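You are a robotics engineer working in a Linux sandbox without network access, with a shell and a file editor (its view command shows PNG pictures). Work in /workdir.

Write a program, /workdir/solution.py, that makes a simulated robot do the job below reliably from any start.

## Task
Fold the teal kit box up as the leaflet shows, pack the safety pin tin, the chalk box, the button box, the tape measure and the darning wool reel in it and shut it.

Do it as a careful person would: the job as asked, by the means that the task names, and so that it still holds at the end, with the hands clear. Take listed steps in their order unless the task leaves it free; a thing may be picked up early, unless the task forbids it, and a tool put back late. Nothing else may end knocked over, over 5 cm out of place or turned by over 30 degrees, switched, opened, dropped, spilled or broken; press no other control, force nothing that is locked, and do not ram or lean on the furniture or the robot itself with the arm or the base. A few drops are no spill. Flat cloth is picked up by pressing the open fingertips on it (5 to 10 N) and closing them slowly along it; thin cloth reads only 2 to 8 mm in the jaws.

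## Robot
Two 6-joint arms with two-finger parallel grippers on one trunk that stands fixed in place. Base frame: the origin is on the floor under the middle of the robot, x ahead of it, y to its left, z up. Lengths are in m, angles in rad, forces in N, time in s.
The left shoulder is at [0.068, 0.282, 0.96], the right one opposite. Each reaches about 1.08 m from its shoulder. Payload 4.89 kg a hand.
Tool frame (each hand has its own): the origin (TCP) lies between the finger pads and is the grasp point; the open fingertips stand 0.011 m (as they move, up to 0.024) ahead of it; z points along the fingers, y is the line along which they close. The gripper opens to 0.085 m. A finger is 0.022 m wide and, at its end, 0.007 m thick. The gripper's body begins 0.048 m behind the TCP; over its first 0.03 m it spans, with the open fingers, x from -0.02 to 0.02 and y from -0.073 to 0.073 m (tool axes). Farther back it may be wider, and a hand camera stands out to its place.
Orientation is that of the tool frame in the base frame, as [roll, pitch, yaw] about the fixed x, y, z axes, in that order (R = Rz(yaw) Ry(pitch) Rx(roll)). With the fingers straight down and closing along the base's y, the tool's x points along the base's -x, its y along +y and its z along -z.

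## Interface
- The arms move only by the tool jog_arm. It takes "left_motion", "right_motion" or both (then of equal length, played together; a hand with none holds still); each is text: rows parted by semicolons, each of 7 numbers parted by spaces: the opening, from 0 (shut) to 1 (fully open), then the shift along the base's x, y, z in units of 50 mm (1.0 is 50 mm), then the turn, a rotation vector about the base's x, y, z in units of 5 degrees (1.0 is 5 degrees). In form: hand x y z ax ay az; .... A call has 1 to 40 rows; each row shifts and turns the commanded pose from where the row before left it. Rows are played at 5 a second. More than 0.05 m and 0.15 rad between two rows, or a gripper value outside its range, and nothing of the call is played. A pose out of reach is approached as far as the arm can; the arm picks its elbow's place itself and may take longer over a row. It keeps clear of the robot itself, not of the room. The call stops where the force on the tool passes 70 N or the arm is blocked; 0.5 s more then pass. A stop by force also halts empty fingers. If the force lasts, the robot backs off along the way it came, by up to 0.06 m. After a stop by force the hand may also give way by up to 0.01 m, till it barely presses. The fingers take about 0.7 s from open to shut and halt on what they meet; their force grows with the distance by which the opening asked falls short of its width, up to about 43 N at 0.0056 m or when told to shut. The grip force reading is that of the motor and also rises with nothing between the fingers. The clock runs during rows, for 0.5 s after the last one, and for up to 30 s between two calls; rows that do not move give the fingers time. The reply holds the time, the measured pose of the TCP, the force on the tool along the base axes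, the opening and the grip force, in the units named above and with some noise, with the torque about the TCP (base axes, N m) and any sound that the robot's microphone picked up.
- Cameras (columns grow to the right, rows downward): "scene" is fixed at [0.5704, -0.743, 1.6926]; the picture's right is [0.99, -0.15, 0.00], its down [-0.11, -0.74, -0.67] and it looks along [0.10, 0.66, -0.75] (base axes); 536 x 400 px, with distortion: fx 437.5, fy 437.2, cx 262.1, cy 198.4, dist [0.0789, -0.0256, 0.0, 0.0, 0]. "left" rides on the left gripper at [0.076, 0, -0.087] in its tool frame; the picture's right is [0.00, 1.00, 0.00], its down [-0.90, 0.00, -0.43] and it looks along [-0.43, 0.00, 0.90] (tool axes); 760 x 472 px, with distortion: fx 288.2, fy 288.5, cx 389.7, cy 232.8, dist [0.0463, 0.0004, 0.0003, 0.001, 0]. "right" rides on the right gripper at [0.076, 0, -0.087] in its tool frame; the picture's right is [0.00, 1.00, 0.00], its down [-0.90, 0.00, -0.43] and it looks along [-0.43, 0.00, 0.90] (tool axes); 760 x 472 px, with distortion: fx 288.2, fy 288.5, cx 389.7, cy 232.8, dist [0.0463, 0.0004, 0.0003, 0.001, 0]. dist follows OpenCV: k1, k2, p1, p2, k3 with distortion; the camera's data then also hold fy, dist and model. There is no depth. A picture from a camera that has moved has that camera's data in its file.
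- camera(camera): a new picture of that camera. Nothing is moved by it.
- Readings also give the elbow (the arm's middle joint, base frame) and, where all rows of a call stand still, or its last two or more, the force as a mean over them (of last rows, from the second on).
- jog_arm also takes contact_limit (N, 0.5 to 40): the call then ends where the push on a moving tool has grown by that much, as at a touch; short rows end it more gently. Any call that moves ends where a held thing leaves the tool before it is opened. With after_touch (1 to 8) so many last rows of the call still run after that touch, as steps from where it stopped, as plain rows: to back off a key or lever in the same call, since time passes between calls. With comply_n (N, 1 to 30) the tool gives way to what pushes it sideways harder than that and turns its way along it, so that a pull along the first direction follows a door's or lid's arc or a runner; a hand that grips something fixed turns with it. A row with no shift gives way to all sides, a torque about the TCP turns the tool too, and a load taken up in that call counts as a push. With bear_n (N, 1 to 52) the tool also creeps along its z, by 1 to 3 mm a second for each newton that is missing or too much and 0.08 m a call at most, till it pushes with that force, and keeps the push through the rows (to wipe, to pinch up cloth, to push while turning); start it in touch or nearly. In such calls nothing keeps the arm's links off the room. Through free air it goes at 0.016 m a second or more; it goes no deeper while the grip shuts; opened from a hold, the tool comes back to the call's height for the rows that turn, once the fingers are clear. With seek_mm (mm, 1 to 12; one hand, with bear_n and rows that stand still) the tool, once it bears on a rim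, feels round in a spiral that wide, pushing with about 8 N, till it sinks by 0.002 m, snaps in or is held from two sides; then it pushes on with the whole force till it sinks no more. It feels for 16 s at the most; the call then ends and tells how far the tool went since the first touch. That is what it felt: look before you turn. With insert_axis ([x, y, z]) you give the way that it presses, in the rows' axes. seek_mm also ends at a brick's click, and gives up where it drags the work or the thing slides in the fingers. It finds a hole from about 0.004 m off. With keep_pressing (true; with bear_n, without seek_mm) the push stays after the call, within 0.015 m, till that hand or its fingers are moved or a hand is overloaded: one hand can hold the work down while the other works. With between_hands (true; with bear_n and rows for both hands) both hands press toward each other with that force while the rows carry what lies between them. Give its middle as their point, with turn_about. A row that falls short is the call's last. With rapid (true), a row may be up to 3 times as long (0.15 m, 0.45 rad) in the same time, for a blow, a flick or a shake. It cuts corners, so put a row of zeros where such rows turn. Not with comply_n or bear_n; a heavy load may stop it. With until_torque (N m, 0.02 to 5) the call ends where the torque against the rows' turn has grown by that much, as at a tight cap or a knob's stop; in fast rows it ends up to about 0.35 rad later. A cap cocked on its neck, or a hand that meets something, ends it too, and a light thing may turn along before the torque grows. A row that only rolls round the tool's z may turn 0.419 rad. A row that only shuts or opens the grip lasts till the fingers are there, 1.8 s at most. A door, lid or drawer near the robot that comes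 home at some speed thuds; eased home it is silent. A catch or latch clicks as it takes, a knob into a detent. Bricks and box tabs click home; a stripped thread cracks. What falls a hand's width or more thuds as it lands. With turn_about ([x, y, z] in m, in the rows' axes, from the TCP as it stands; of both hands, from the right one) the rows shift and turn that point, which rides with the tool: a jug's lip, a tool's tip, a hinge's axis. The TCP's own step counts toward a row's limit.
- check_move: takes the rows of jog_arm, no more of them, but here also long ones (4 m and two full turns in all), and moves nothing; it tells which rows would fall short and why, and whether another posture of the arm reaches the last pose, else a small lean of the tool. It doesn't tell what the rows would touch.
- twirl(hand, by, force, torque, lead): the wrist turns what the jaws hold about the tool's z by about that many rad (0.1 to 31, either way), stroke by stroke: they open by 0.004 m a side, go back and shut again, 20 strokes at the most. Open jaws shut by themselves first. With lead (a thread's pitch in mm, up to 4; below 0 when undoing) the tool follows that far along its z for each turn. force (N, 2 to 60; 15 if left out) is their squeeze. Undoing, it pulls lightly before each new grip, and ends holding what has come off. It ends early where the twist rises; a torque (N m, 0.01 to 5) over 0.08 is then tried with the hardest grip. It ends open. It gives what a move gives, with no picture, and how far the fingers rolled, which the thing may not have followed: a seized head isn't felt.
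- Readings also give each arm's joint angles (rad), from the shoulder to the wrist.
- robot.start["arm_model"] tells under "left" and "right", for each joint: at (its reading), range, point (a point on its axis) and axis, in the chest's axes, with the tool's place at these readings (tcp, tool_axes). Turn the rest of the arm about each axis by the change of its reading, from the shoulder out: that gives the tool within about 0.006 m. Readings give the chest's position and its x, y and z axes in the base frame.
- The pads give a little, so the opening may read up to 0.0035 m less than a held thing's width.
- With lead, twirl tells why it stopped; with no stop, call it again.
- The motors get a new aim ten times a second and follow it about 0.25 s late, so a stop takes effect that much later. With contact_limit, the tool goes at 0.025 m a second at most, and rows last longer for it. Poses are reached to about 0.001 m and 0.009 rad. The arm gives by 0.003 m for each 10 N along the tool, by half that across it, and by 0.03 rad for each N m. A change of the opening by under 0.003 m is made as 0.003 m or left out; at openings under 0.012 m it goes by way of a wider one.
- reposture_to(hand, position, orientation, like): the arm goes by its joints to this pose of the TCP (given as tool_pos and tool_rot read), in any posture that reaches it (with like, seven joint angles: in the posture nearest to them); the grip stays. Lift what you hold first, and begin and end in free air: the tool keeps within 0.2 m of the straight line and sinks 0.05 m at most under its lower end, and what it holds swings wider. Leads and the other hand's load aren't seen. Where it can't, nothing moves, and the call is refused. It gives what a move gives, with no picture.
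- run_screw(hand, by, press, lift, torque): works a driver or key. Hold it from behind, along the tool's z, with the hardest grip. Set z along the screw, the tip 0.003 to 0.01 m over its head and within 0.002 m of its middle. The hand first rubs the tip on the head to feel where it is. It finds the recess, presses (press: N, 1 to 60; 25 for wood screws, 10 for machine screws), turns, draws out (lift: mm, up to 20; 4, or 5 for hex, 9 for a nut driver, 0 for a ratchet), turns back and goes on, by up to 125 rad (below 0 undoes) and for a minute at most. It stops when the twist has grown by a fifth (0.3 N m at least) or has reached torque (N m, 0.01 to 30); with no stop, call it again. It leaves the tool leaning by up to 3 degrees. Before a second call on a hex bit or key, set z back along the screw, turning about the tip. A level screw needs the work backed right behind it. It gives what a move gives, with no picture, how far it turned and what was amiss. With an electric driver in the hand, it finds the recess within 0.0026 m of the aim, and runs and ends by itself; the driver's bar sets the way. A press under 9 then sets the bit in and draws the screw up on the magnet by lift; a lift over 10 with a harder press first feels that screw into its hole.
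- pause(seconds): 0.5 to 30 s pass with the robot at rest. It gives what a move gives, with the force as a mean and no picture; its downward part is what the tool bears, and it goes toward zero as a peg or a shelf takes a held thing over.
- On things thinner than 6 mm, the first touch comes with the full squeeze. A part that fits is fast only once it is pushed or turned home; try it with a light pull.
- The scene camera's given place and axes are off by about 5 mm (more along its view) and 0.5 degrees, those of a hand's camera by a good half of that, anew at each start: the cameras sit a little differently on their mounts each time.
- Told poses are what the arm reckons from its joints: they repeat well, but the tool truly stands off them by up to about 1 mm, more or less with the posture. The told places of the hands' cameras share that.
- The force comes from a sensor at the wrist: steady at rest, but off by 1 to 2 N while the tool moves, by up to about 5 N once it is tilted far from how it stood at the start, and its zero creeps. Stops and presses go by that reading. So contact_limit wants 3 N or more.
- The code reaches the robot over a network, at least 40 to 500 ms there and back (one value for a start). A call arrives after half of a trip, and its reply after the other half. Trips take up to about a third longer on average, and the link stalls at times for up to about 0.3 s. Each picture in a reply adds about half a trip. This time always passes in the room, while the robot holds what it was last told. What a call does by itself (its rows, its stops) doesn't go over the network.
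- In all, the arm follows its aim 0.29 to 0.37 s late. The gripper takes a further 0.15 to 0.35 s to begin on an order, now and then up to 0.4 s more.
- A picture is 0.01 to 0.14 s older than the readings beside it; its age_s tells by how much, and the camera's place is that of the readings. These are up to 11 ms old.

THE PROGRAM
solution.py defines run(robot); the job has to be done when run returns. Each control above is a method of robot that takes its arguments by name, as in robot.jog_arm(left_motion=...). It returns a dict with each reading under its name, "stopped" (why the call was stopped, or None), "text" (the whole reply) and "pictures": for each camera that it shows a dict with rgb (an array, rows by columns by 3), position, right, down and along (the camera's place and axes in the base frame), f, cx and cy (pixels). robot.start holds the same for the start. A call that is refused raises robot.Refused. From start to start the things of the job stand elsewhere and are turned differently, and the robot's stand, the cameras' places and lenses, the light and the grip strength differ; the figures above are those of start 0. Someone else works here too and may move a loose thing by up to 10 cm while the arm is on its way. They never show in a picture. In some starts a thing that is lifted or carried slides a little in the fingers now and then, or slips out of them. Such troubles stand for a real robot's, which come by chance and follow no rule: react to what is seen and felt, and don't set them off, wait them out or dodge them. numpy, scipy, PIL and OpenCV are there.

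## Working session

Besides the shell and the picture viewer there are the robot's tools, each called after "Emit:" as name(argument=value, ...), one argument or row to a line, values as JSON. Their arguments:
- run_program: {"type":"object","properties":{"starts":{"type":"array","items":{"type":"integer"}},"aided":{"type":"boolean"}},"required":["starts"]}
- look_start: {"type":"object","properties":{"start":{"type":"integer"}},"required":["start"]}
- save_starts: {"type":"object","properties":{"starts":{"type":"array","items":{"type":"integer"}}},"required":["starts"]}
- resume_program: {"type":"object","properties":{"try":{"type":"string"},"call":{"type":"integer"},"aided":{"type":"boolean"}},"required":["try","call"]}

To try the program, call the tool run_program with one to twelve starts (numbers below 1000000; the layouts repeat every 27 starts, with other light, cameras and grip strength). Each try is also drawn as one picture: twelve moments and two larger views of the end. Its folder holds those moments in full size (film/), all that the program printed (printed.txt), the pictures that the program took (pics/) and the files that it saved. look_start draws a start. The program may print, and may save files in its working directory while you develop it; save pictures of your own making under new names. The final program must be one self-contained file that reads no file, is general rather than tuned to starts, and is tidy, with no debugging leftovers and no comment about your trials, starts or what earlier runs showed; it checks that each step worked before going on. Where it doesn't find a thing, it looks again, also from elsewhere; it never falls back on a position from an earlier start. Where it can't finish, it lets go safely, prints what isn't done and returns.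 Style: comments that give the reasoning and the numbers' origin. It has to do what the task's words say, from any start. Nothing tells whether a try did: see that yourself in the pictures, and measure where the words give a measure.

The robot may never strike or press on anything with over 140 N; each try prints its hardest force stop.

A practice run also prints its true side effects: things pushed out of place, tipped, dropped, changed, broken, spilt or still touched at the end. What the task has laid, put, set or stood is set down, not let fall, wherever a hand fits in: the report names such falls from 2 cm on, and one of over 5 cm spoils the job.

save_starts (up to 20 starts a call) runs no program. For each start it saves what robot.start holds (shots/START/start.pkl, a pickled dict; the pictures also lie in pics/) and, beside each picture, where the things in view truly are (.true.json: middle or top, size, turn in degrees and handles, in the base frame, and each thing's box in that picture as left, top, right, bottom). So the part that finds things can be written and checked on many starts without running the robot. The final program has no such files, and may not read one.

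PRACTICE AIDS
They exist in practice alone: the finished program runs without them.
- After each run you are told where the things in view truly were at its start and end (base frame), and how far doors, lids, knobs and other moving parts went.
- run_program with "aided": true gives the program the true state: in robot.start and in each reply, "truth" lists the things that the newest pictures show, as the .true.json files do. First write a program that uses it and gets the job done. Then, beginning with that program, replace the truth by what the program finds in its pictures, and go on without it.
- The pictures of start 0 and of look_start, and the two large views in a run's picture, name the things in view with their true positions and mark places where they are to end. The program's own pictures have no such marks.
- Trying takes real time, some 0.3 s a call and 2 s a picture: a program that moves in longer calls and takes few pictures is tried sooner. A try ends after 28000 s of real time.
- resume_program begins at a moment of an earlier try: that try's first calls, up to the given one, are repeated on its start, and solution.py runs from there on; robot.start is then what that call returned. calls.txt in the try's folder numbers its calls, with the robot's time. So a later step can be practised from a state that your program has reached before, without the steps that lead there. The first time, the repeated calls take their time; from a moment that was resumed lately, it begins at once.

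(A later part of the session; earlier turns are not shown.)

Emit:
run_program(
  starts=[1,2,4,5,22,37],
  aided=true,
)

```text
start 1: the program ran to its end; ended at 147 s after 95 calls; force stops 0; side effects: none; picture: runs/040_start1/film.png
truly, at the start (base frame, m): teal kit box middle [0.765, -0.018, 0.91], turned 180.0 degrees; safety pin tin middle [0.765, 0.275, 0.918], turned -86.0 degrees; teal kit box inside top [0.765, -0.02, 0.912], turned 180.0 degrees; chalk box middle [0.68, 0.275, 0.917], turned -93.0 degrees; button box middle [0.72, -0.455, 0.918], turned -85.0 degrees; tape measure middle [0.85, 0.275, 0.918], turned -90.0 degrees; darning wool reel middle [0.82, -0.455, 0.919], turned -90.0 degrees; teal kit box right front ear middle [0.652, 0.094, 0.91], turned to -0.0 degrees (shut 90.0, open 0.0); teal kit box right lid wing middle [0.662, -0.243, 0.91], turned to 0.0 degrees (shut 90.0, open 0.0); teal kit box right back ear middle [0.652, -0.131, 0.91], turned to 0.0 degrees (shut 90.0, open 0.0); teal kit box inner wall middle [0.765, 0.154, 0.91], turned to -0.0 degrees (shut 90.0, open 0.0); teal kit box wall top middle [0.765, 0.125, 0.91], turned to -0.0 degrees (shut 90.0, open 0.0); teal kit box right side middle [0.652, -0.018, 0.91], turned to -0.0 degrees (shut 90.0, open 0.0); teal kit box front wall middle [0.765, 0.095, 0.91], turned to -0.0 degrees (shut 90.0, open 0.0); teal kit box lid middle [0.765, -0.24, 0.91], turned to 0.0 degrees (shut 90.0, open 0.0); teal kit box lid flap middle [0.765, -0.343, 0.91], turned to 0.0 degrees (shut 90.0, open 0.0)
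truly, at the end (base frame, m): teal kit box middle [0.765, -0.018, 0.91], turned -180.0 degrees; safety pin tin middle [0.764, 0.028, 0.921], turned -180.0 degrees; teal kit box inside top [0.765, -0.02, 0.912], turned -180.0 degrees; chalk box middle [0.762, -0.022, 0.92], turned -90.0 degrees; button box middle [0.765, -0.07, 0.921], turned 0.0 degrees; tape measure middle [0.813, -0.01, 0.921], turned -104.0 degrees; darning wool reel middle [0.715, -0.022, 0.922], turned -90.0 degrees; teal kit box inner wall middle [0.765, 0.154, 0.911], turned to -0.1 degrees (shut 90.0, open 0.0); teal kit box lid middle [0.765, -0.24, 0.91], turned to -0.0 degrees (shut 90.0, open 0.0); teal kit box wall top middle [0.765, 0.125, 0.911], turned to -0.1 degrees (shut 90.0, open 0.0); teal kit box front wall middle [0.765, 0.095, 0.911], turned to 0.1 degrees (shut 90.0, open 0.0); teal kit box right lid wing middle [0.662, -0.243, 0.911], turned to 0.0 degrees (shut 90.0, open 0.0); teal kit box back wall middle [0.765, -0.132, 0.91], turned to 0.0 degrees (shut 90.0, open 0.0); teal kit box right front ear middle [0.652, 0.094, 0.911], turned to 0.0 degrees (shut 90.0, open 0.0); teal kit box left lid wing middle [0.868, -0.243, 0.91], turned to 0.0 degrees (shut 90.0, open 0.0); teal kit box lid flap middle [0.765, -0.343, 0.91], turned to 0.0 degrees (shut 90.0, open 0.0)
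truly, parts that move: teal kit box right front ear turns from 90 (shut) to 0 (open) degrees: -0 at the start, -0 to -0 on the way, 0 at the end; teal kit box right lid wing turns from 90 (shut) to 0 (open) degrees: 0 at the start, 0 to 0 on the way, 0 at the end; teal kit box right back ear turns from 90 (shut) to 0 (open) degrees: 0 at the start, 0 to 0 on the way, 0 at the end; teal kit box inner wall turns from 90 (shut) to 0 (open) degrees: -0 at the start, -0.1 to -0 on the way, -0.1 at the end; teal kit box wall top turns from 90 (shut) to 0 (open) degrees: -0 at the start, -0.1 to -0 on the way, -0.1 at the end; teal kit box right side turns from 90 (shut) to 0 (open) degrees: -0 at the start, -0 to -0 on the way, 0 at the end; teal kit box front wall turns from 90 (shut) to 0 (open) degrees: -0 at the start, -0 to 0.1 on the way, 0.1 at the end; teal kit box lid turns from 90 (shut) to 0 (open) degrees: 0 at the start, 0 to 0 on the way, -0 at the end
 l t4 [ -1.  100.7 169.2] e [-1.   0.7 -0.8] F [ 0.4  1.3 -0.1] w 0.0  
 r t4 [   0.5 -249.8  170.2] e [0.5 0.2 0.2] F [-0.6  0.2  0.2] w 0.0  
 l t11 [ -0.5 120.6 169.4] e [-0.5  0.6 -0.6] F [-0.5  0.3 -0.9] w 0.0  
 r t11 [   0.5 -249.6  170.4] e [0.5 0.4 0.4] F [ 0.4 -0.2 -0.2] w 0.0  
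 l t15 [-21.  141.1 169.7] e [-1.   1.1 -0.3] F [ 0.9  0.  -0.4] w 0.0  
 r t15 [ -20.3 -169.8  169.5] e [-0.3  0.2 -0.5] F [ 0.3 -1.  -0.3] w 0.0  
 l t19 [-31.4 100.7   3.3] e [-1.4  0.7  5.3] F [-1.3  1.8 11.1] w 0.0  
 r t19 [ -30.7 -199.6    3.2] e [-0.7  0.4  5.2] F [-1.6 -0.9 11.8] w 0.0  
safety pin tin MOVED 0.035 [0.765, 0.275, 0.918] {'name': 'safety pin tin', 'centre': [0.739, 0.23, 0.918], 'size': [0.06, 0.04, 0.018], 'yaw': -90.0, 'tilt': 0, 'foot_top_z': [0.909, 0.927]}
safety (0.0599, 17.5) 0.0599 inhand [-1. -0. -5.] 0 None
  down l t37 [-0.6 47.7  7.5] e [0. 0. 0.] F [ 0.1 -0.2  0.4] w 0.0599 stopped in row 4 (left hand): the force on the tool changed by as much as was asked; the c 
  at [-1. 46. 12.] -180.0
chalk  (0.044, 17.6) 0.044 inhand [ 0. -0. -3.] 0 None
  down l t61 [-3.1 -3.5  8. ] e [0. 0. 0.] F [0.  0.4 0. ] w 0.044 stopped in row 4 (left hand): the force on the tool changed by as much as was asked; the c 
  at [-3. -4. 11.] -90.0
button (0.0597, 6.1) 0.0597 inhand [-0. -0. -4.] 0 None
  down r t84 [ -0.1 -51.9   7.3] e [-0.1 -0.4  1.3] F [ 0.9 -0.2  3.3] w 0.0597  
  at [ -0. -52.  12.] 0.0
tape m (0.05, 18.1) 0.0481 inhand [-11.  84.  89.] 4 stopped in row 9 (left hand): the held thing left the tool; the commanded pose is now the measured one
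 l t101 [ 64.4 129.4 100.8] e [0. 0. 0.] F [ 0.7  0.1 -1.1] w 0.0481 stopped in row 9 (left hand): the held thing left the tool; the commanded pose is now the  ['heard: thud']
{'name': 'tape measure', 'centre': [0.84, 0.195, 0.92], 'size': [0.05, 0.05, 0.018], 'yaw': -103.0, 'tilt': 4, 'foot_top_z': [0.909, 0.931]}
tape m (0.0497, 17.9) 0.0497 inhand [ 0.  1. -6.] 4 None
  down l t118 [48.4  8.4  7.7] e [0. 0. 0.] F [ 0.3  0.7 -0.3] w 0.0491 stopped in row 4 (left hand): the force on the tool changed by as much as was asked; the c 
  at [48.  8. 12.] -104.0
darnin (0.044, 17.9) 0.044 inhand [-0.  0. -5.] 0 None
  down r t141 [-50.3  -4.1   8.4] e [0. 0. 0.] F [ 0.5 -0.3  1.5] w 0.044 stopped in row 4 (right hand): the force on the tool changed by as much as was asked; the  
  at [-50.  -4.  13.] -90.0
== call 95 end

start 2: the program ran to its end; ended at 116 s after 84 calls; force stops 0; side effects: none; picture: runs/040_start2/film.png
truly, at the start (base frame, m): teal kit box middle [0.765, 0.132, 0.91], turned 180.0 degrees; safety pin tin middle [0.765, 0.425, 0.918], turned -86.0 degrees; teal kit box inside top [0.765, 0.13, 0.912], turned 180.0 degrees; chalk box middle [0.68, 0.425, 0.917], turned -93.0 degrees; button box middle [0.72, -0.305, 0.918], turned -85.0 degrees; tape measure middle [0.85, 0.425, 0.918], turned -90.0 degrees; darning wool reel middle [0.82, -0.305, 0.919], turned -90.0 degrees; teal kit box right lid wing middle [0.662, -0.093, 0.91], turned to 0.0 degrees (shut 90.0, open 0.0); teal kit box right back ear middle [0.652, 0.019, 0.91], turned to 0.0 degrees (shut 90.0, open 0.0); teal kit box lid flap middle [0.765, -0.193, 0.91], turned to 0.0 degrees (shut 90.0, open 0.0); teal kit box lid middle [0.765, -0.09,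 0.91], turned to 0.0 degrees (shut 90.0, open 0.0); teal kit box right front ear middle [0.652, 0.244, 0.91], turned to -0.0 degrees (shut 90.0, open 0.0); teal kit box right side middle [0.652, 0.132, 0.91], turned to -0.0 degrees (shut 90.0, open 0.0); teal kit box back wall middle [0.765, 0.018, 0.91], turned to -0.0 degrees (shut 90.0, open 0.0); black project board middle [0.765, 0.06, 0.904], turned -90.0 degrees; teal kit box wall top middle [0.765, 0.275, 0.91], turned to -0.0 degrees (shut 90.0, open 0.0)
truly, at the end (base frame, m): teal kit box middle [0.765, 0.132, 0.91], turned 180.0 degrees; safety pin tin middle [0.764, 0.178, 0.921], turned -180.0 degrees; teal kit box inside top [0.765, 0.13, 0.912], turned 180.0 degrees; chalk box middle [0.762, 0.128, 0.92], turned -90.0 degrees; button box middle [0.765, 0.079, 0.921], turned 0.0 degrees; tape measure middle [0.813, 0.129, 0.921], turned -90.0 degrees; darning wool reel middle [0.714, 0.129, 0.922], turned -90.0 degrees; teal kit box inner wall middle [0.765, 0.304, 0.911], turned to -0.0 degrees (shut 90.0, open 0.0); teal kit box lid middle [0.765, -0.09, 0.91], turned to -0.0 degrees (shut 90.0, open 0.0); teal kit box wall top middle [0.765, 0.275, 0.911], turned to 0.1 degrees (shut 90.0, open 0.0); teal kit box right lid wing middle [0.662, -0.093, 0.911], turned to 0.0 degrees (shut 90.0, open 0.0); teal kit box front wall middle [0.765, 0.245, 0.911], turned to 0.0 degrees (shut 90.0, open 0.0); teal kit box back wall middle [0.765, 0.018, 0.91], turned to 0.0 degrees (shut 90.0, open 0.0); teal kit box left lid wing middle [0.868, -0.093, 0.91], turned to 0.0 degrees (shut 90.0, open 0.0); teal kit box lid flap middle [0.765, -0.193, 0.91], turned to 0.0 degrees (shut 90.0, open 0.0);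 teal kit box right front ear middle [0.652, 0.244, 0.911], turned to 0.0 degrees (shut 90.0, open 0.0)
truly, parts that move: teal kit box right lid wing turns from 90 (shut) to 0 (open) degrees: 0 at the start, 0 to 0 on the way, 0 at the end; teal kit box right back ear turns from 90 (shut) to 0 (open) degrees: 0 at the start, 0 to 0 on the way, 0 at the end; teal kit box lid flap turns from 90 (shut) to 0 (open) degrees: 0 at the start, 0 to 0 on the way, 0 at the end; teal kit box lid turns from 90 (shut) to 0 (open) degrees: 0 at the start, 0 to 0.1 on the way, -0 at the end; teal kit box right front ear turns from 90 (shut) to 0 (open) degrees: -0 at the start, -0 to -0 on the way, 0 at the end; teal kit box right side turns from 90 (shut) to 0 (open) degrees: -0 at the start, -0 to -0 on the way, 0 at the end; teal kit box back wall turns from 90 (shut) to 0 (open) degrees: -0 at the start, -0.1 to -0 on the way, 0 at the end; teal kit box wall top turns from 90 (shut) to 0 (open) degrees: -0 at the start, -0 to 0.1 on the way, 0.1 at the end
 l t3 [ -0.3 100.2 169.2] e [-0.3  0.2 -0.8] F [ 0.2  0.  -0.1] w 0.0  
 r t3 [   0.  -249.5  169.9] e [ 0.   0.5 -0.1] F [-0.2  0.5  0.2] w 0.0  
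 l t10 [ -0.5 120.6 169.3] e [-0.5  0.6 -0.7] F [ 0.2 -0.3 -0.3] w 0.0  
 r t10 [   0.1 -249.7  170.6] e [0.1 0.3 0.6] F [-0.3  0.   0.5] w 0.0  
 l t14 [-20.8 140.8 170.1] e [-0.8  0.8  0.1] F [0.4 0.  0. ] w 0.0  
 r t14 [ -20.4 -169.4  170.6] e [-0.4  0.6  0.6] F [ 0.9 -0.3 -0.4] w 0.0  
 l t16 [-31.2 100.6   3.6] e [-1.2  0.6  5.6] F [-2.   0.7 11.6] w 0.0  
 r t16 [ -30.2 -199.4    3.2] e [-0.2  0.6  5.2] F [-0.7 -0.4 10.9] w 0.0  
safety (0.0601, 17.9) 0.0601 inhand [-0.  1. -4.] 0 None
  down l t32 [-1.1 46.6  8. ] e [0. 0. 0.] F [0. 0. 1.] w 0.0601 stopped in row 4 (left hand): the force on the tool changed by as much as was asked; the c 
  at [-1. 46. 12.] -180.0
chalk  (0.044, 17.4) 0.044 inhand [-1.  0. -3.] 0 None
  down l t52 [-3.3 -3.4  8.8] e [0. 0. 0.] F [0.1 0.1 1. ] w 0.044 stopped in row 4 (left hand): the force on the tool changed by as much as was asked; the c 
  at [-3. -4. 11.] -90.0
button (0.0596, 4.5) 0.0596 inhand [ 0. -0. -5.] 0 None
  down r t72 [  0.2 -52.3   7. ] e [ 0.2 -0.8  1. ] F [0.4 0.5 2.2] w 0.0596  
  at [  0. -53.  12.] 0.0
tape m (0.0499, 17.9) 0.0499 inhand [-0.  0. -5.] 0 None
  down l t92 [48.1 -3.6  7.6] e [0. 0. 0.] F [0.  0.4 1.4] w 0.0499 stopped in row 4 (left hand): the force on the tool changed by as much as was asked; the c 
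  at [48. -3. 12.] -90.0
darnin (0.044, 18.4) 0.044 inhand [-0.  0. -5.] 0 None
  down r t111 [-51.   -3.4   8.2] e [-0.   0.6  2.2] F [0.3 0.1 3.9] w 0.044  
  at [-51.  -3.  13.] -90.0
== call 84 end

start 4: the program ran to its end; ended at 115 s after 84 calls; force stops 0; side effects: none; picture: runs/040_start4/film.png
truly, at the start (base frame, m): teal kit box middle [0.715, 0.031, 0.91], turned 180.0 degrees; safety pin tin middle [0.715, 0.325, 0.918], turned -86.0 degrees; teal kit box inside top [0.715, 0.03, 0.912], turned 180.0 degrees; chalk box middle [0.63, 0.325, 0.917], turned -93.0 degrees; button box middle [0.67, -0.405, 0.918], turned -85.0 degrees; tape measure middle [0.8, 0.325, 0.918], turned -90.0 degrees; darning wool reel middle [0.77, -0.405, 0.919], turned -90.0 degrees; teal kit box right front ear middle [0.602, 0.144, 0.91], turned to -0.0 degrees (shut 90.0, open 0.0); teal kit box right lid wing middle [0.612, -0.193, 0.91], turned to 0.0 degrees (shut 90.0, open 0.0); teal kit box inner wall middle [0.715, 0.204, 0.91], turned to -0.0 degrees (shut 90.0, open 0.0); teal kit box right back ear middle [0.602, -0.081, 0.91], turned to 0.0 degrees (shut 90.0, open 0.0); teal kit box wall top middle [0.715, 0.175, 0.91], turned to -0.0 degrees (shut 90.0, open 0.0); teal kit box front wall middle [0.715, 0.145, 0.91], turned to -0.0 degrees (shut 90.0, open 0.0); teal kit box lid middle [0.715, -0.19, 0.91], turned to 0.0 degrees (shut 90.0, open 0.0); teal kit box lid flap middle [0.715, -0.293, 0.91], turned to 0.0 degrees (shut 90.0, open 0.0); teal kit box right side middle [0.602, 0.031, 0.91], turned to -0.0 degrees (shut 90.0, open 0.0)
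truly, at the end (base frame, m): teal kit box middle [0.715, 0.031, 0.91], turned 180.0 degrees; safety pin tin middle [0.714, 0.078, 0.921], turned -180.0 degrees; teal kit box inside top [0.715, 0.03, 0.912], turned 180.0 degrees; chalk box middle [0.712, 0.027, 0.92], turned -89.0 degrees; button box middle [0.716, -0.021, 0.921], turned 0.0 degrees; tape measure middle [0.764, 0.028, 0.921], turned -90.0 degrees; darning wool reel middle [0.664, 0.026, 0.922], turned -90.0 degrees; teal kit box lid middle [0.715, -0.19, 0.91], turned to -0.0 degrees (shut 90.0, open 0.0); teal kit box inner wall middle [0.715, 0.204, 0.911], turned to -0.0 degrees (shut 90.0, open 0.0); teal kit box wall top middle [0.715, 0.175, 0.911], turned to 0.1 degrees (shut 90.0, open 0.0); teal kit box right lid wing middle [0.612, -0.193, 0.911], turned to 0.0 degrees (shut 90.0, open 0.0); teal kit box front wall middle [0.715, 0.145, 0.911], turned to 0.0 degrees (shut 90.0, open 0.0); teal kit box back wall middle [0.715, -0.082, 0.91], turned to 0.0 degrees (shut 90.0, open 0.0); teal kit box left lid wing middle [0.818, -0.193, 0.91], turned to 0.0 degrees (shut 90.0, open 0.0); teal kit box lid flap middle [0.715, -0.293, 0.91], turned to 0.0 degrees (shut 90.0, open 0.0); teal kit box right back ear middle [0.602, -0.081, 0.911], turned to 0.0 degrees (shut 90.0, open 0.0)
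truly, parts that move: teal kit box right front ear turns from 90 (shut) to 0 (open) degrees: -0 at the start, -0 to -0 on the way, 0 at the end; teal kit box right lid wing turns from 90 (shut) to 0 (open) degrees: 0 at the start, 0 to 0 on the way, 0 at the end; teal kit box inner wall turns from 90 (shut) to 0 (open) degrees: -0 at the start, -0 to -0 on the way, -0 at the end; teal kit box right back ear turns from 90 (shut) to 0 (open) degrees: 0 at the start, 0 to 0 on the way, 0 at the end; teal kit box wall top turns from 90 (shut) to 0 (open) degrees: -0 at the start, -0 to 0.1 on the way, 0.1 at the end; teal kit box front wall turns from 90 (shut) to 0 (open) degrees: -0 at the start, -0 to -0 on the way, 0 at the end; teal kit box lid turns from 90 (shut) to 0 (open) degrees: 0 at the start, 0 to 0.1 on the way, -0 at the end; teal kit box lid flap turns from 90 (shut) to 0 (open) degrees: 0 at the start, 0 to 0 on the way, 0 at the end
 l t3 [ -0.4 100.7 169.5] e [-0.4  0.7 -0.5] F [-0.4  0.8 -0.6] w 0.0  
 r t3 [  -0.1 -250.6  169.7] e [-0.1 -0.6 -0.3] F [-0.2  0.   0.4] w 0.0  
 l t10 [ -0.4 121.3 170.3] e [-0.4  1.3  0.3] F [ 0.   0.4 -0.7] w 0.0  
 r t10 [  -0.4 -250.   169.9] e [-0.4  0.  -0.1] F [0. 0. 1.] w 0.0  
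 l t13 [-21.  142.4 169.9] e [-1.   2.4 -0.1] F [-0.5 -0.1  0.3] w 0.0  
 r t13 [ -20.9 -170.1  169.9] e [-0.9 -0.1 -0.1] F [-0.6 -0.7  0.5] w 0.0  
 l t16 [-30.7 101.8   2.2] e [-0.7  1.8  4.2] F [-0.3  0.8  7.4] w 0.0  
 r t16 [ -31.2 -200.1    3.1] e [-1.2 -0.1  5.1] F [-2.5 -0.1 13. ] w 0.0  
safety (0.0601, 17.1) 0.0601 inhand [-0.  0. -4.] 0 None
  down l t31 [-1.2 47.2  8.5] e [0. 0. 0.] F [-0.2 -0.1  1.2] w 0.0601 stopped in row 4 (left hand): the force on the tool changed by as much as was asked; the c 
  at [-1. 47. 12.] -180.0
chalk  (0.0439, 17.0) 0.0439 inhand [ 0.  0. -3.] 0 None
  down l t52 [-3.3 -4.4  7.8] e [0. 0. 0.] F [0.2 0.4 0.6] w 0.0439 stopped in row 4 (left hand): the force on the tool changed by as much as was asked; the c 
  at [-3. -4. 11.] -89.0
button (0.0595, 5.8) 0.0595 inhand [ 1.  0. -4.] 0 None
  down r t72 [  0.5 -51.2   7.7] e [0. 0. 0.] F [-0.2  0.   0.9] w 0.0595 stopped in row 4 (right hand): the force on the tool changed by as much as was asked; the  
  at [  1. -52.  12.] 0.0
tape m (0.0501, 17.4) 0.0501 inhand [-1.  1. -3.] 0 None
  down l t91 [47.7 -3.6  8.2] e [0. 0. 0.] F [-0.5  0.1  0.3] w 0.0501 stopped in row 4 (left hand): the force on the tool changed by as much as was asked; the c 
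  at [49. -3. 12.] -90.0
darnin (0.0439, 16.5) 0.0439 inhand [-0. -0. -5.] 0 None
  down r t110 [-51.2  -4.5   8.3] e [0. 0. 0.] F [0.3 0.8 1.7] w 0.0439 stopped in row 4 (right hand): the force on the tool changed by as much as was asked; the  
  at [-51.  -5.  13.] -90.0
== call 84 end

start 5: the program ran to its end; ended at 122 s after 84 calls; force stops 0; side effects: none; picture: runs/040_start5/film.png
truly, at the start (base frame, m): teal kit box middle [0.765, 0.032, 0.91], turned 180.0 degrees; safety pin tin middle [0.765, 0.325, 0.918], turned -86.0 degrees; teal kit box inside top [0.765, 0.03, 0.912], turned 180.0 degrees; chalk box middle [0.68, 0.325, 0.917], turned -93.0 degrees; button box middle [0.72, -0.405, 0.918], turned -85.0 degrees; tape measure middle [0.85, 0.325, 0.918], turned -90.0 degrees; darning wool reel middle [0.82, -0.405, 0.919], turned -90.0 degrees; teal kit box right back ear middle [0.652, -0.081, 0.91], turned to 0.0 degrees (shut 90.0, open 0.0); teal kit box right lid wing middle [0.662, -0.193, 0.91], turned to 0.0 degrees (shut 90.0, open 0.0); teal kit box right front ear middle [0.652, 0.144, 0.91], turned to -0.0 degrees (shut 90.0, open 0.0); teal kit box right side middle [0.652, 0.032, 0.91], turned to -0.0 degrees (shut 90.0, open 0.0); teal kit box inner wall middle [0.765, 0.204, 0.91], turned to -0.0 degrees (shut 90.0, open 0.0); teal kit box wall top middle [0.765, 0.175, 0.91], turned to -0.0 degrees (shut 90.0, open 0.0); teal kit box front wall middle [0.765, 0.145, 0.91], turned to -0.0 degrees (shut 90.0, open 0.0); teal kit box lid middle [0.765, -0.19, 0.91], turned to 0.0 degrees (shut 90.0, open 0.0); teal kit box back wall middle [0.765, -0.082, 0.91], turned to -0.0 degrees (shut 90.0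, open 0.0)
truly, at the end (base frame, m): teal kit box middle [0.765, 0.032, 0.91], turned -180.0 degrees; safety pin tin middle [0.765, 0.079, 0.921], turned -180.0 degrees; teal kit box inside top [0.765, 0.03, 0.912], turned -180.0 degrees; chalk box middle [0.762, 0.028, 0.92], turned -90.0 degrees; button box middle [0.765, -0.02, 0.921], turned 0.0 degrees; tape measure middle [0.813, 0.028, 0.921], turned -90.0 degrees; darning wool reel middle [0.714, 0.028, 0.922], turned -90.0 degrees; teal kit box lid middle [0.765, -0.19, 0.91], turned to -0.0 degrees (shut 90.0, open 0.0); teal kit box inner wall middle [0.765, 0.204, 0.911], turned to -0.0 degrees (shut 90.0, open 0.0); teal kit box wall top middle [0.765, 0.175, 0.911], turned to 0.1 degrees (shut 90.0, open 0.0); teal kit box right lid wing middle [0.662, -0.193, 0.911], turned to 0.0 degrees (shut 90.0, open 0.0); teal kit box front wall middle [0.765, 0.145, 0.911], turned to 0.0 degrees (shut 90.0, open 0.0); teal kit box back wall middle [0.765, -0.082, 0.91], turned to 0.0 degrees (shut 90.0, open 0.0); teal kit box left lid wing middle [0.868, -0.193, 0.911], turned to 0.0 degrees (shut 90.0, open 0.0); teal kit box lid flap middle [0.765, -0.293, 0.91], turned to 0.0 degrees (shut 90.0, open 0.0); teal kit box right back ear middle [0.652, -0.081, 0.911], turned to 0.0 degrees (shut 90.0, open 0.0)
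truly, parts that move: teal kit box right back ear turns from 90 (shut) to 0 (open) degrees: 0 at the start, 0 to 0 on the way, 0 at the end; teal kit box right lid wing turns from 90 (shut) to 0 (open) degrees: 0 at the start, 0 to 0 on the way, 0 at the end; teal kit box right front ear turns from 90 (shut) to 0 (open) degrees: -0 at the start, -0 to -0 on the way, 0 at the end; teal kit box right side turns from 90 (shut) to 0 (open) degrees: -0 at the start, -0 to -0 on the way, 0 at the end; teal kit box inner wall turns from 90 (shut) to 0 (open) degrees: -0 at the start, -0 to -0 on the way, -0 at the end; teal kit box wall top turns from 90 (shut) to 0 (open) degrees: -0 at the start, -0 to 0.1 on the way, 0.1 at the end; teal kit box front wall turns from 90 (shut) to 0 (open) degrees: -0 at the start, -0 to -0 on the way, 0 at the end; teal kit box lid turns from 90 (shut) to 0 (open) degrees: 0 at the start, 0 to 0 on the way, -0 at the end
 l t4 [  0.3 100.  170.3] e [0.3 0.  0.3] F [-0.1  1.   0.3] w 0.0  
 r t4 [  -0.3 -249.5  169.9] e [-0.3  0.5 -0.1] F [-0.4  0.4 -0.6] w 0.0  
 l t10 [  0.3 120.6 169.9] e [ 0.3  0.6 -0.1] F [0.4 1.3 0.1] w 0.0  
 r t10 [  -0.3 -249.5  169.7] e [-0.3  0.5 -0.3] F [-0.1  0.1 -0.1] w 0.0  
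 l t14 [-20.  140.8 170.4] e [0.  0.8 0.4] F [-0.2  0.3 -0.1] w 0.0  
 r t14 [ -20.5 -169.4  169.5] e [-0.5  0.6 -0.5] F [ 0.7 -0.2 -0.6] w 0.0  
 l t17 [-30.4 100.9   2.6] e [-0.4  0.9  4.6] F [-0.9  0.9 10.4] w 0.0  
 r t17 [ -30.8 -199.2    3.2] e [-0.8  0.8  5.2] F [-1.7 -0.2 11.7] w 0.0  
safety (0.0598, 17.6) 0.0598 inhand [ 0.  0. -5.] 1 None
  down l t33 [-0.2 46.3  7.3] e [0. 0. 0.] F [0.5 0.8 0.9] w 0.0598 stopped in row 4 (left hand): the force on the tool changed by as much as was asked; the c 
  at [ 0. 47. 12.] -180.0
chalk  (0.0441, 17.6) 0.0441 inhand [-1. -0. -3.] 0 None
  down l t55 [-2.8 -3.2  7.9] e [0. 0. 0.] F [-0.3 -0.2  1.2] w 0.0441 stopped in row 4 (left hand): the force on the tool changed by as much as was asked; the c 
  at [-3. -4. 11.] -90.0
button (0.0595, 6.2) 0.0595 inhand [ 1. -1. -5.] 0 None
  down r t76 [  0.3 -51.8   7.3] e [ 0.3 -0.3  1.3] F [ 0.4 -1.5  2.5] w 0.0595  
  at [ -0. -52.  12.] 0.0
tape m (0.05, 17.6) 0.05 inhand [ 0.  1. -3.] 0 None
  down l t96 [48.5 -4.1  8.9] e [0. 0. 0.] F [0.6 0.7 0.5] w 0.05 stopped in row 4 (left hand): the force on the tool changed by as much as was asked; the c 
  at [48. -4. 12.] -90.0
darnin (0.0441, 17.7) 0.0441 inhand [ 1. -0. -6.] 0 None
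  down r t116 [-50.2  -3.9   7.7] e [0. 0. 0.] F [-0.3  0.3  0.7] w 0.0441 stopped in row 4 (right hand): the force on the tool changed by as much as was asked; the  
  at [-51.  -4.  13.] -90.0
== call 84 end

start 22: the program ran to its end; ended at 139 s after 84 calls; force stops 0; side effects: none; picture: runs/040_start22/film.png
truly, at the start (base frame, m): teal kit box middle [0.815, 0.082, 0.91], turned 180.0 degrees; safety pin tin middle [0.815, 0.375, 0.918], turned -86.0 degrees; teal kit box inside top [0.815, 0.08, 0.912], turned 180.0 degrees; chalk box middle [0.73, 0.375, 0.917], turned -93.0 degrees; button box middle [0.77, -0.355, 0.918], turned -85.0 degrees; tape measure middle [0.9, 0.375, 0.918], turned -90.0 degrees; darning wool reel middle [0.87, -0.355, 0.919], turned -90.0 degrees; teal kit box right lid wing middle [0.712, -0.143, 0.91], turned to 0.0 degrees (shut 90.0, open 0.0); teal kit box right back ear middle [0.702, -0.031, 0.91], turned to 0.0 degrees (shut 90.0, open 0.0); teal kit box right front ear middle [0.702, 0.194, 0.91], turned to -0.0 degrees (shut 90.0, open 0.0); teal kit box right side middle [0.702, 0.082, 0.91], turned to -0.0 degrees (shut 90.0, open 0.0)
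truly, at the end (base frame, m): teal kit box middle [0.815, 0.082, 0.91], turned -180.0 degrees; safety pin tin middle [0.814, 0.128, 0.921], turned -180.0 degrees; teal kit box inside top [0.815, 0.08, 0.912], turned -180.0 degrees; chalk box middle [0.811, 0.079, 0.92], turned -90.0 degrees; button box middle [0.812, 0.011, 0.921], turned -4.0 degrees; tape measure middle [0.863, 0.092, 0.921], turned -90.0 degrees; darning wool reel middle [0.764, 0.077, 0.922], turned -90.0 degrees; teal kit box inner wall middle [0.815, 0.254, 0.911], turned to -0.0 degrees (shut 90.0, open 0.0); teal kit box lid middle [0.815, -0.14, 0.91], turned to -0.0 degrees (shut 90.0, open 0.0); teal kit box wall top middle [0.815, 0.225, 0.911], turned to 0.1 degrees (shut 90.0, open 0.0); teal kit box front wall middle [0.815, 0.195, 0.911], turned to 0.0 degrees (shut 90.0, open 0.0); teal kit box right lid wing middle [0.712, -0.143, 0.911], turned to 0.0 degrees (shut 90.0, open 0.0); teal kit box back wall middle [0.815, -0.032, 0.91], turned to 0.0 degrees (shut 90.0, open 0.0); teal kit box left lid wing middle [0.918, -0.143, 0.91], turned to 0.0 degrees (shut 90.0, open 0.0); teal kit box right front ear middle [0.702, 0.194, 0.911], turned to 0.0 degrees (shut 90.0, open 0.0); teal kit box lid flap middle [0.815, -0.243, 0.91], turned to 0.0 degrees (shut 90.0, open 0.0)
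truly, parts that move: teal kit box right lid wing turns from 90 (shut) to 0 (open) degrees: 0 at the start, 0 to 0 on the way, 0 at the end; teal kit box right back ear turns from 90 (shut) to 0 (open) degrees: 0 at the start, 0 to 0 on the way, 0 at the end; teal kit box right front ear turns from 90 (shut) to 0 (open) degrees: -0 at the start, -0 to -0 on the way, 0 at the end; teal kit box right side turns from 90 (shut) to 0 (open) degrees: -0 at the start, -0 to -0 on the way, 0 at the end; teal kit box front wall turns from 90 (shut) to 0 (open) degrees: -0 at the start, -0 to -0 on the way, 0 at the end; teal kit box lid turns from 90 (shut) to 0 (open) degrees: 0 at the start, 0 to 0 on the way, -0 at the end; teal kit box wall top turns from 90 (shut) to 0 (open) degrees: -0 at the start, -0 to 0.1 on the way, 0.1 at the end; teal kit box inner wall turns from 90 (shut) to 0 (open) degrees: -0 at the start, -0 to -0 on the way, -0 at the end
 l t3 [ -0.2  99.6 169.4] e [-0.2 -0.4 -0.6] F [-0.3  0.   0. ] w 0.0  
 r t3 [   0.  -250.5  169.3] e [ 0.  -0.5 -0.7] F [-0.2 -0.6 -0.5] w 0.0  
 l t11 [  0.5 119.9 170. ] e [ 0.5 -0.1  0. ] F [-0.1  0.1  0.5] w 0.0  
 r t11 [   0.2 -249.9  170.2] e [0.2 0.1 0.2] F [ 1.7 -0.6 -0.1] w 0.0  
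 l t16 [-20.  140.6 169.8] e [ 0.   0.6 -0.2] F [ 0.2 -0.3  0.1] w 0.0  
 r t16 [ -20.3 -169.5  170. ] e [-0.3  0.5  0. ] F [ 1.  -0.2 -0.3] w 0.0  
 l t19 [-30.5 100.4   4.2] e [-0.5  0.4  6.2] F [-1.3  0.5 11.6] w 0.0  
 r t19 [ -29.6 -200.1    3.8] e [ 0.4 -0.1  5.8] F [-1.2 -0.9 11.1] w 0.0  
safety (0.06, 17.6) 0.06 inhand [-0. -1. -4.] 0 None
  down l t38 [ 0.  45.8  8.7] e [0. 0. 0.] F [-0.6 -0.2  1.6] w 0.06 stopped in row 4 (left hand): the force on the tool changed by as much as was asked; the c 
  at [ 0. 46. 12.] -180.0
chalk  (0.044, 17.9) 0.044 inhand [ 0. -0. -5.] 0 None
  down l t63 [-3.8 -3.   7.1] e [0. 0. 0.] F [ 0.8 -0.2  1.3] w 0.044 stopped in row 4 (left hand): the force on the tool changed by as much as was asked; the c 
  at [-4. -3. 11.] -90.0
button (0.0592, 9.5) 0.0592 inhand [-0.  0. -5.] 0 None
  down r t87 [ -2.5 -70.7   7.6] e [0. 0. 0.] F [0.8 0.5 1. ] w 0.0592 stopped in row 4 (right hand): the force on the tool changed by as much as was asked; the  
  at [ -3. -71.  12.] -4.0
tape m (0.05, 17.5) 0.05 inhand [ 0. -0. -4.] 0 None
  down l t110 [47.9  9.3  8.5] e [0. 0. 0.] F [-0.2 -0.3  0.7] w 0.05 stopped in row 4 (left hand): the force on the tool changed by as much as was asked; the c 
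  at [48. 10. 12.] -90.0
darnin (0.044, 17.1) 0.044 inhand [-0. -0. -5.] 0 None
  down r t133 [-51.   -4.7   7.7] e [0. 0. 0.] F [1.  0.8 1.3] w 0.044 stopped in row 4 (right hand): the force on the tool changed by as much as was asked; the  
  at [-51.  -5.  13.] -90.0
== call 84 end

start 37: the program ran to its end; ended at 149 s after 84 calls; force stops 0; side effects: none; picture: runs/040_start37/film.png
truly, at the start (base frame, m): teal kit box middle [0.715, 0.031, 0.91], turned 180.0 degrees; safety pin tin middle [0.715, 0.325, 0.918], turned -86.0 degrees; teal kit box inside top [0.715, 0.03, 0.912], turned 180.0 degrees; chalk box middle [0.63, 0.325, 0.917], turned -93.0 degrees; button box middle [0.67, -0.405, 0.918], turned -85.0 degrees; tape measure middle [0.8, 0.325, 0.918], turned -90.0 degrees; darning wool reel middle [0.77, -0.405, 0.919], turned -90.0 degrees; teal kit box right lid wing middle [0.612, -0.193, 0.91], turned to 0.0 degrees (shut 90.0, open 0.0); teal kit box right back ear middle [0.602, -0.081, 0.91], turned to 0.0 degrees (shut 90.0, open 0.0); teal kit box lid middle [0.715, -0.19, 0.91], turned to 0.0 degrees (shut 90.0, open 0.0); teal kit box back wall middle [0.715, -0.082, 0.91], turned to -0.0 degrees (shut 90.0, open 0.0); teal kit box right side middle [0.602, 0.031, 0.91], turned to -0.0 degrees (shut 90.0, open 0.0); black project board middle [0.715, -0.04, 0.904], turned -90.0 degrees; teal kit box lid flap middle [0.715, -0.293, 0.91], turned to 0.0 degrees (shut 90.0, open 0.0); teal kit box right front ear middle [0.602, 0.144, 0.91], turned to -0.0 degrees (shut 90.0, open 0.0); teal kit box left lid wing middle [0.818, -0.193, 0.91], turned to 0.0 degrees (shut 90.0, open 0.0)
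truly, at the end (base frame, m): teal kit box middle [0.715, 0.031, 0.91], turned 180.0 degrees; safety pin tin middle [0.715, 0.079, 0.921], turned 180.0 degrees; teal kit box inside top [0.715, 0.03, 0.912], turned 180.0 degrees; chalk box middle [0.711, 0.028, 0.92], turned -90.0 degrees; button box middle [0.715, -0.02, 0.921], turned 0.0 degrees; tape measure middle [0.764, 0.028, 0.921], turned -90.0 degrees; darning wool reel middle [0.664, 0.028, 0.922], turned -90.0 degrees; teal kit box inner wall middle [0.715, 0.204, 0.911], turned to -0.0 degrees (shut 90.0, open 0.0); teal kit box lid middle [0.715, -0.19, 0.91], turned to -0.0 degrees (shut 90.0, open 0.0); teal kit box wall top middle [0.715, 0.175, 0.911], turned to 0.1 degrees (shut 90.0, open 0.0); teal kit box right lid wing middle [0.612, -0.193, 0.911], turned to 0.0 degrees (shut 90.0, open 0.0); teal kit box front wall middle [0.715, 0.145, 0.911], turned to 0.1 degrees (shut 90.0, open 0.0); teal kit box back wall middle [0.715, -0.082, 0.91], turned to 0.0 degrees (shut 90.0, open 0.0); teal kit box lid flap middle [0.715, -0.293, 0.911], turned to 0.0 degrees (shut 90.0, open 0.0); teal kit box right front ear middle [0.602, 0.144, 0.911], turned to 0.0 degrees (shut 90.0, open 0.0); teal kit box left lid wing middle [0.818, -0.193, 0.911], turned to 0.0 degrees (shut 90.0, open 0.0)
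truly, parts that move: teal kit box right lid wing turns from 90 (shut) to 0 (open) degrees: 0 at the start, 0 to 0 on the way, 0 at the end; teal kit box right back ear turns from 90 (shut) to 0 (open) degrees: 0 at the start, 0 to 0 on the way, 0 at the end; teal kit box lid turns from 90 (shut) to 0 (open) degrees: 0 at the start, 0 to 0.1 on the way, -0 at the end; teal kit box back wall turns from 90 (shut) to 0 (open) degrees: -0 at the start, -0.1 to -0 on the way, 0 at the end; teal kit box right side turns from 90 (shut) to 0 (open) degrees: -0 at the start, -0 to -0 on the way, 0 at the end; teal kit box lid flap turns from 90 (shut) to 0 (open) degrees: 0 at the start, 0 to 0 on the way, 0 at the end; teal kit box right front ear turns from 90 (shut) to 0 (open) degrees: -0 at the start, -0 to -0 on the way, 0 at the end; teal kit box left lid wing turns from 90 (shut) to 0 (open) degrees: 0 at the start, 0 to 0 on the way, 0 at the end
 l t4 [  0.2 100.3 169.9] e [ 0.2  0.3 -0.1] F [-0.4  0.6  0.6] w 0.0  
 r t4 [  -0.2 -249.8  169.9] e [-0.2  0.2 -0.1] F [-0.3 -1.2 -1.1] w 0.0  
 l t12 [  0.1 120.9 170.4] e [0.1 0.9 0.4] F [-0.3  0.1 -0.4] w 0.0  
 r t12 [  -0. -250.  170.] e [-0. -0.  0.] F [ 0.1 -0.4 -0.1] w 0.0  
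 l t16 [-20.5 141.4 170.1] e [-0.5  1.4  0.1] F [-0.1  0.1 -0.5] w 0.0  
 r t16 [ -20.7 -169.8  169.6] e [-0.7  0.2 -0.4] F [-0.4 -1.1 -0.8] w 0.0  
 l t20 [-30.5 101.5   3.9] e [-0.5  1.5  5.9] F [-1.6  0.8 12.4] w 0.0  
 r t20 [ -30.8 -200.1    3.1] e [-0.8 -0.1  5.1] F [-1.3 -0.8 11.6] w 0.0  
safety (0.0599, 20.2) 0.0599 inhand [-0.  0. -4.] 0 None
  down l t41 [-0.2 47.4  7.9] e [0. 0. 0.] F [ 0.   0.  -0.5] w 0.0599 stopped in row 4 (left hand): the force on the tool changed by as much as was asked; the c 
  at [ 0. 48. 12.] 180.0
chalk  (0.044, 19.7) 0.044 inhand [ 1.  0. -3.] 0 None
  down l t67 [-3.8 -4.3  8.7] e [0. 0. 0.] F [-0.3 -0.4  1.2] w 0.044 stopped in row 4 (left hand): the force on the tool changed by as much as was asked; the c 
  at [-4. -3. 11.] -90.0
button (0.0596, 5.8) 0.0596 inhand [ 0. -0. -4.] 0 None
  down r t93 [ -0.5 -51.1   8.1] e [0. 0. 0.] F [-0.8 -0.8 -0.3] w 0.0596 stopped in row 4 (right hand): the force on the tool changed by as much as was asked; the  
  at [  0. -51.  12.] 0.0
tape m (0.05, 20.0) 0.05 inhand [-1.  1. -6.] 0 None
  down l t118 [48.  -3.6  6.2] e [-0.   0.4  0.2] F [-0.6  0.1  0.9] w 0.05  
  at [49. -3. 12.] -90.0
darnin (0.044, 20.0) 0.044 inhand [ 1.  0. -5.] 0 None
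  down r t142 [-49.5  -3.3   8.8] e [0. 0. 0.] F [-0.2  0.3 -0.2] w 0.044 stopped in row 4 (right hand): the force on the tool changed by as much as was asked; the  
  at [-51.  -3.  13.] -90.0
== call 84 end
```

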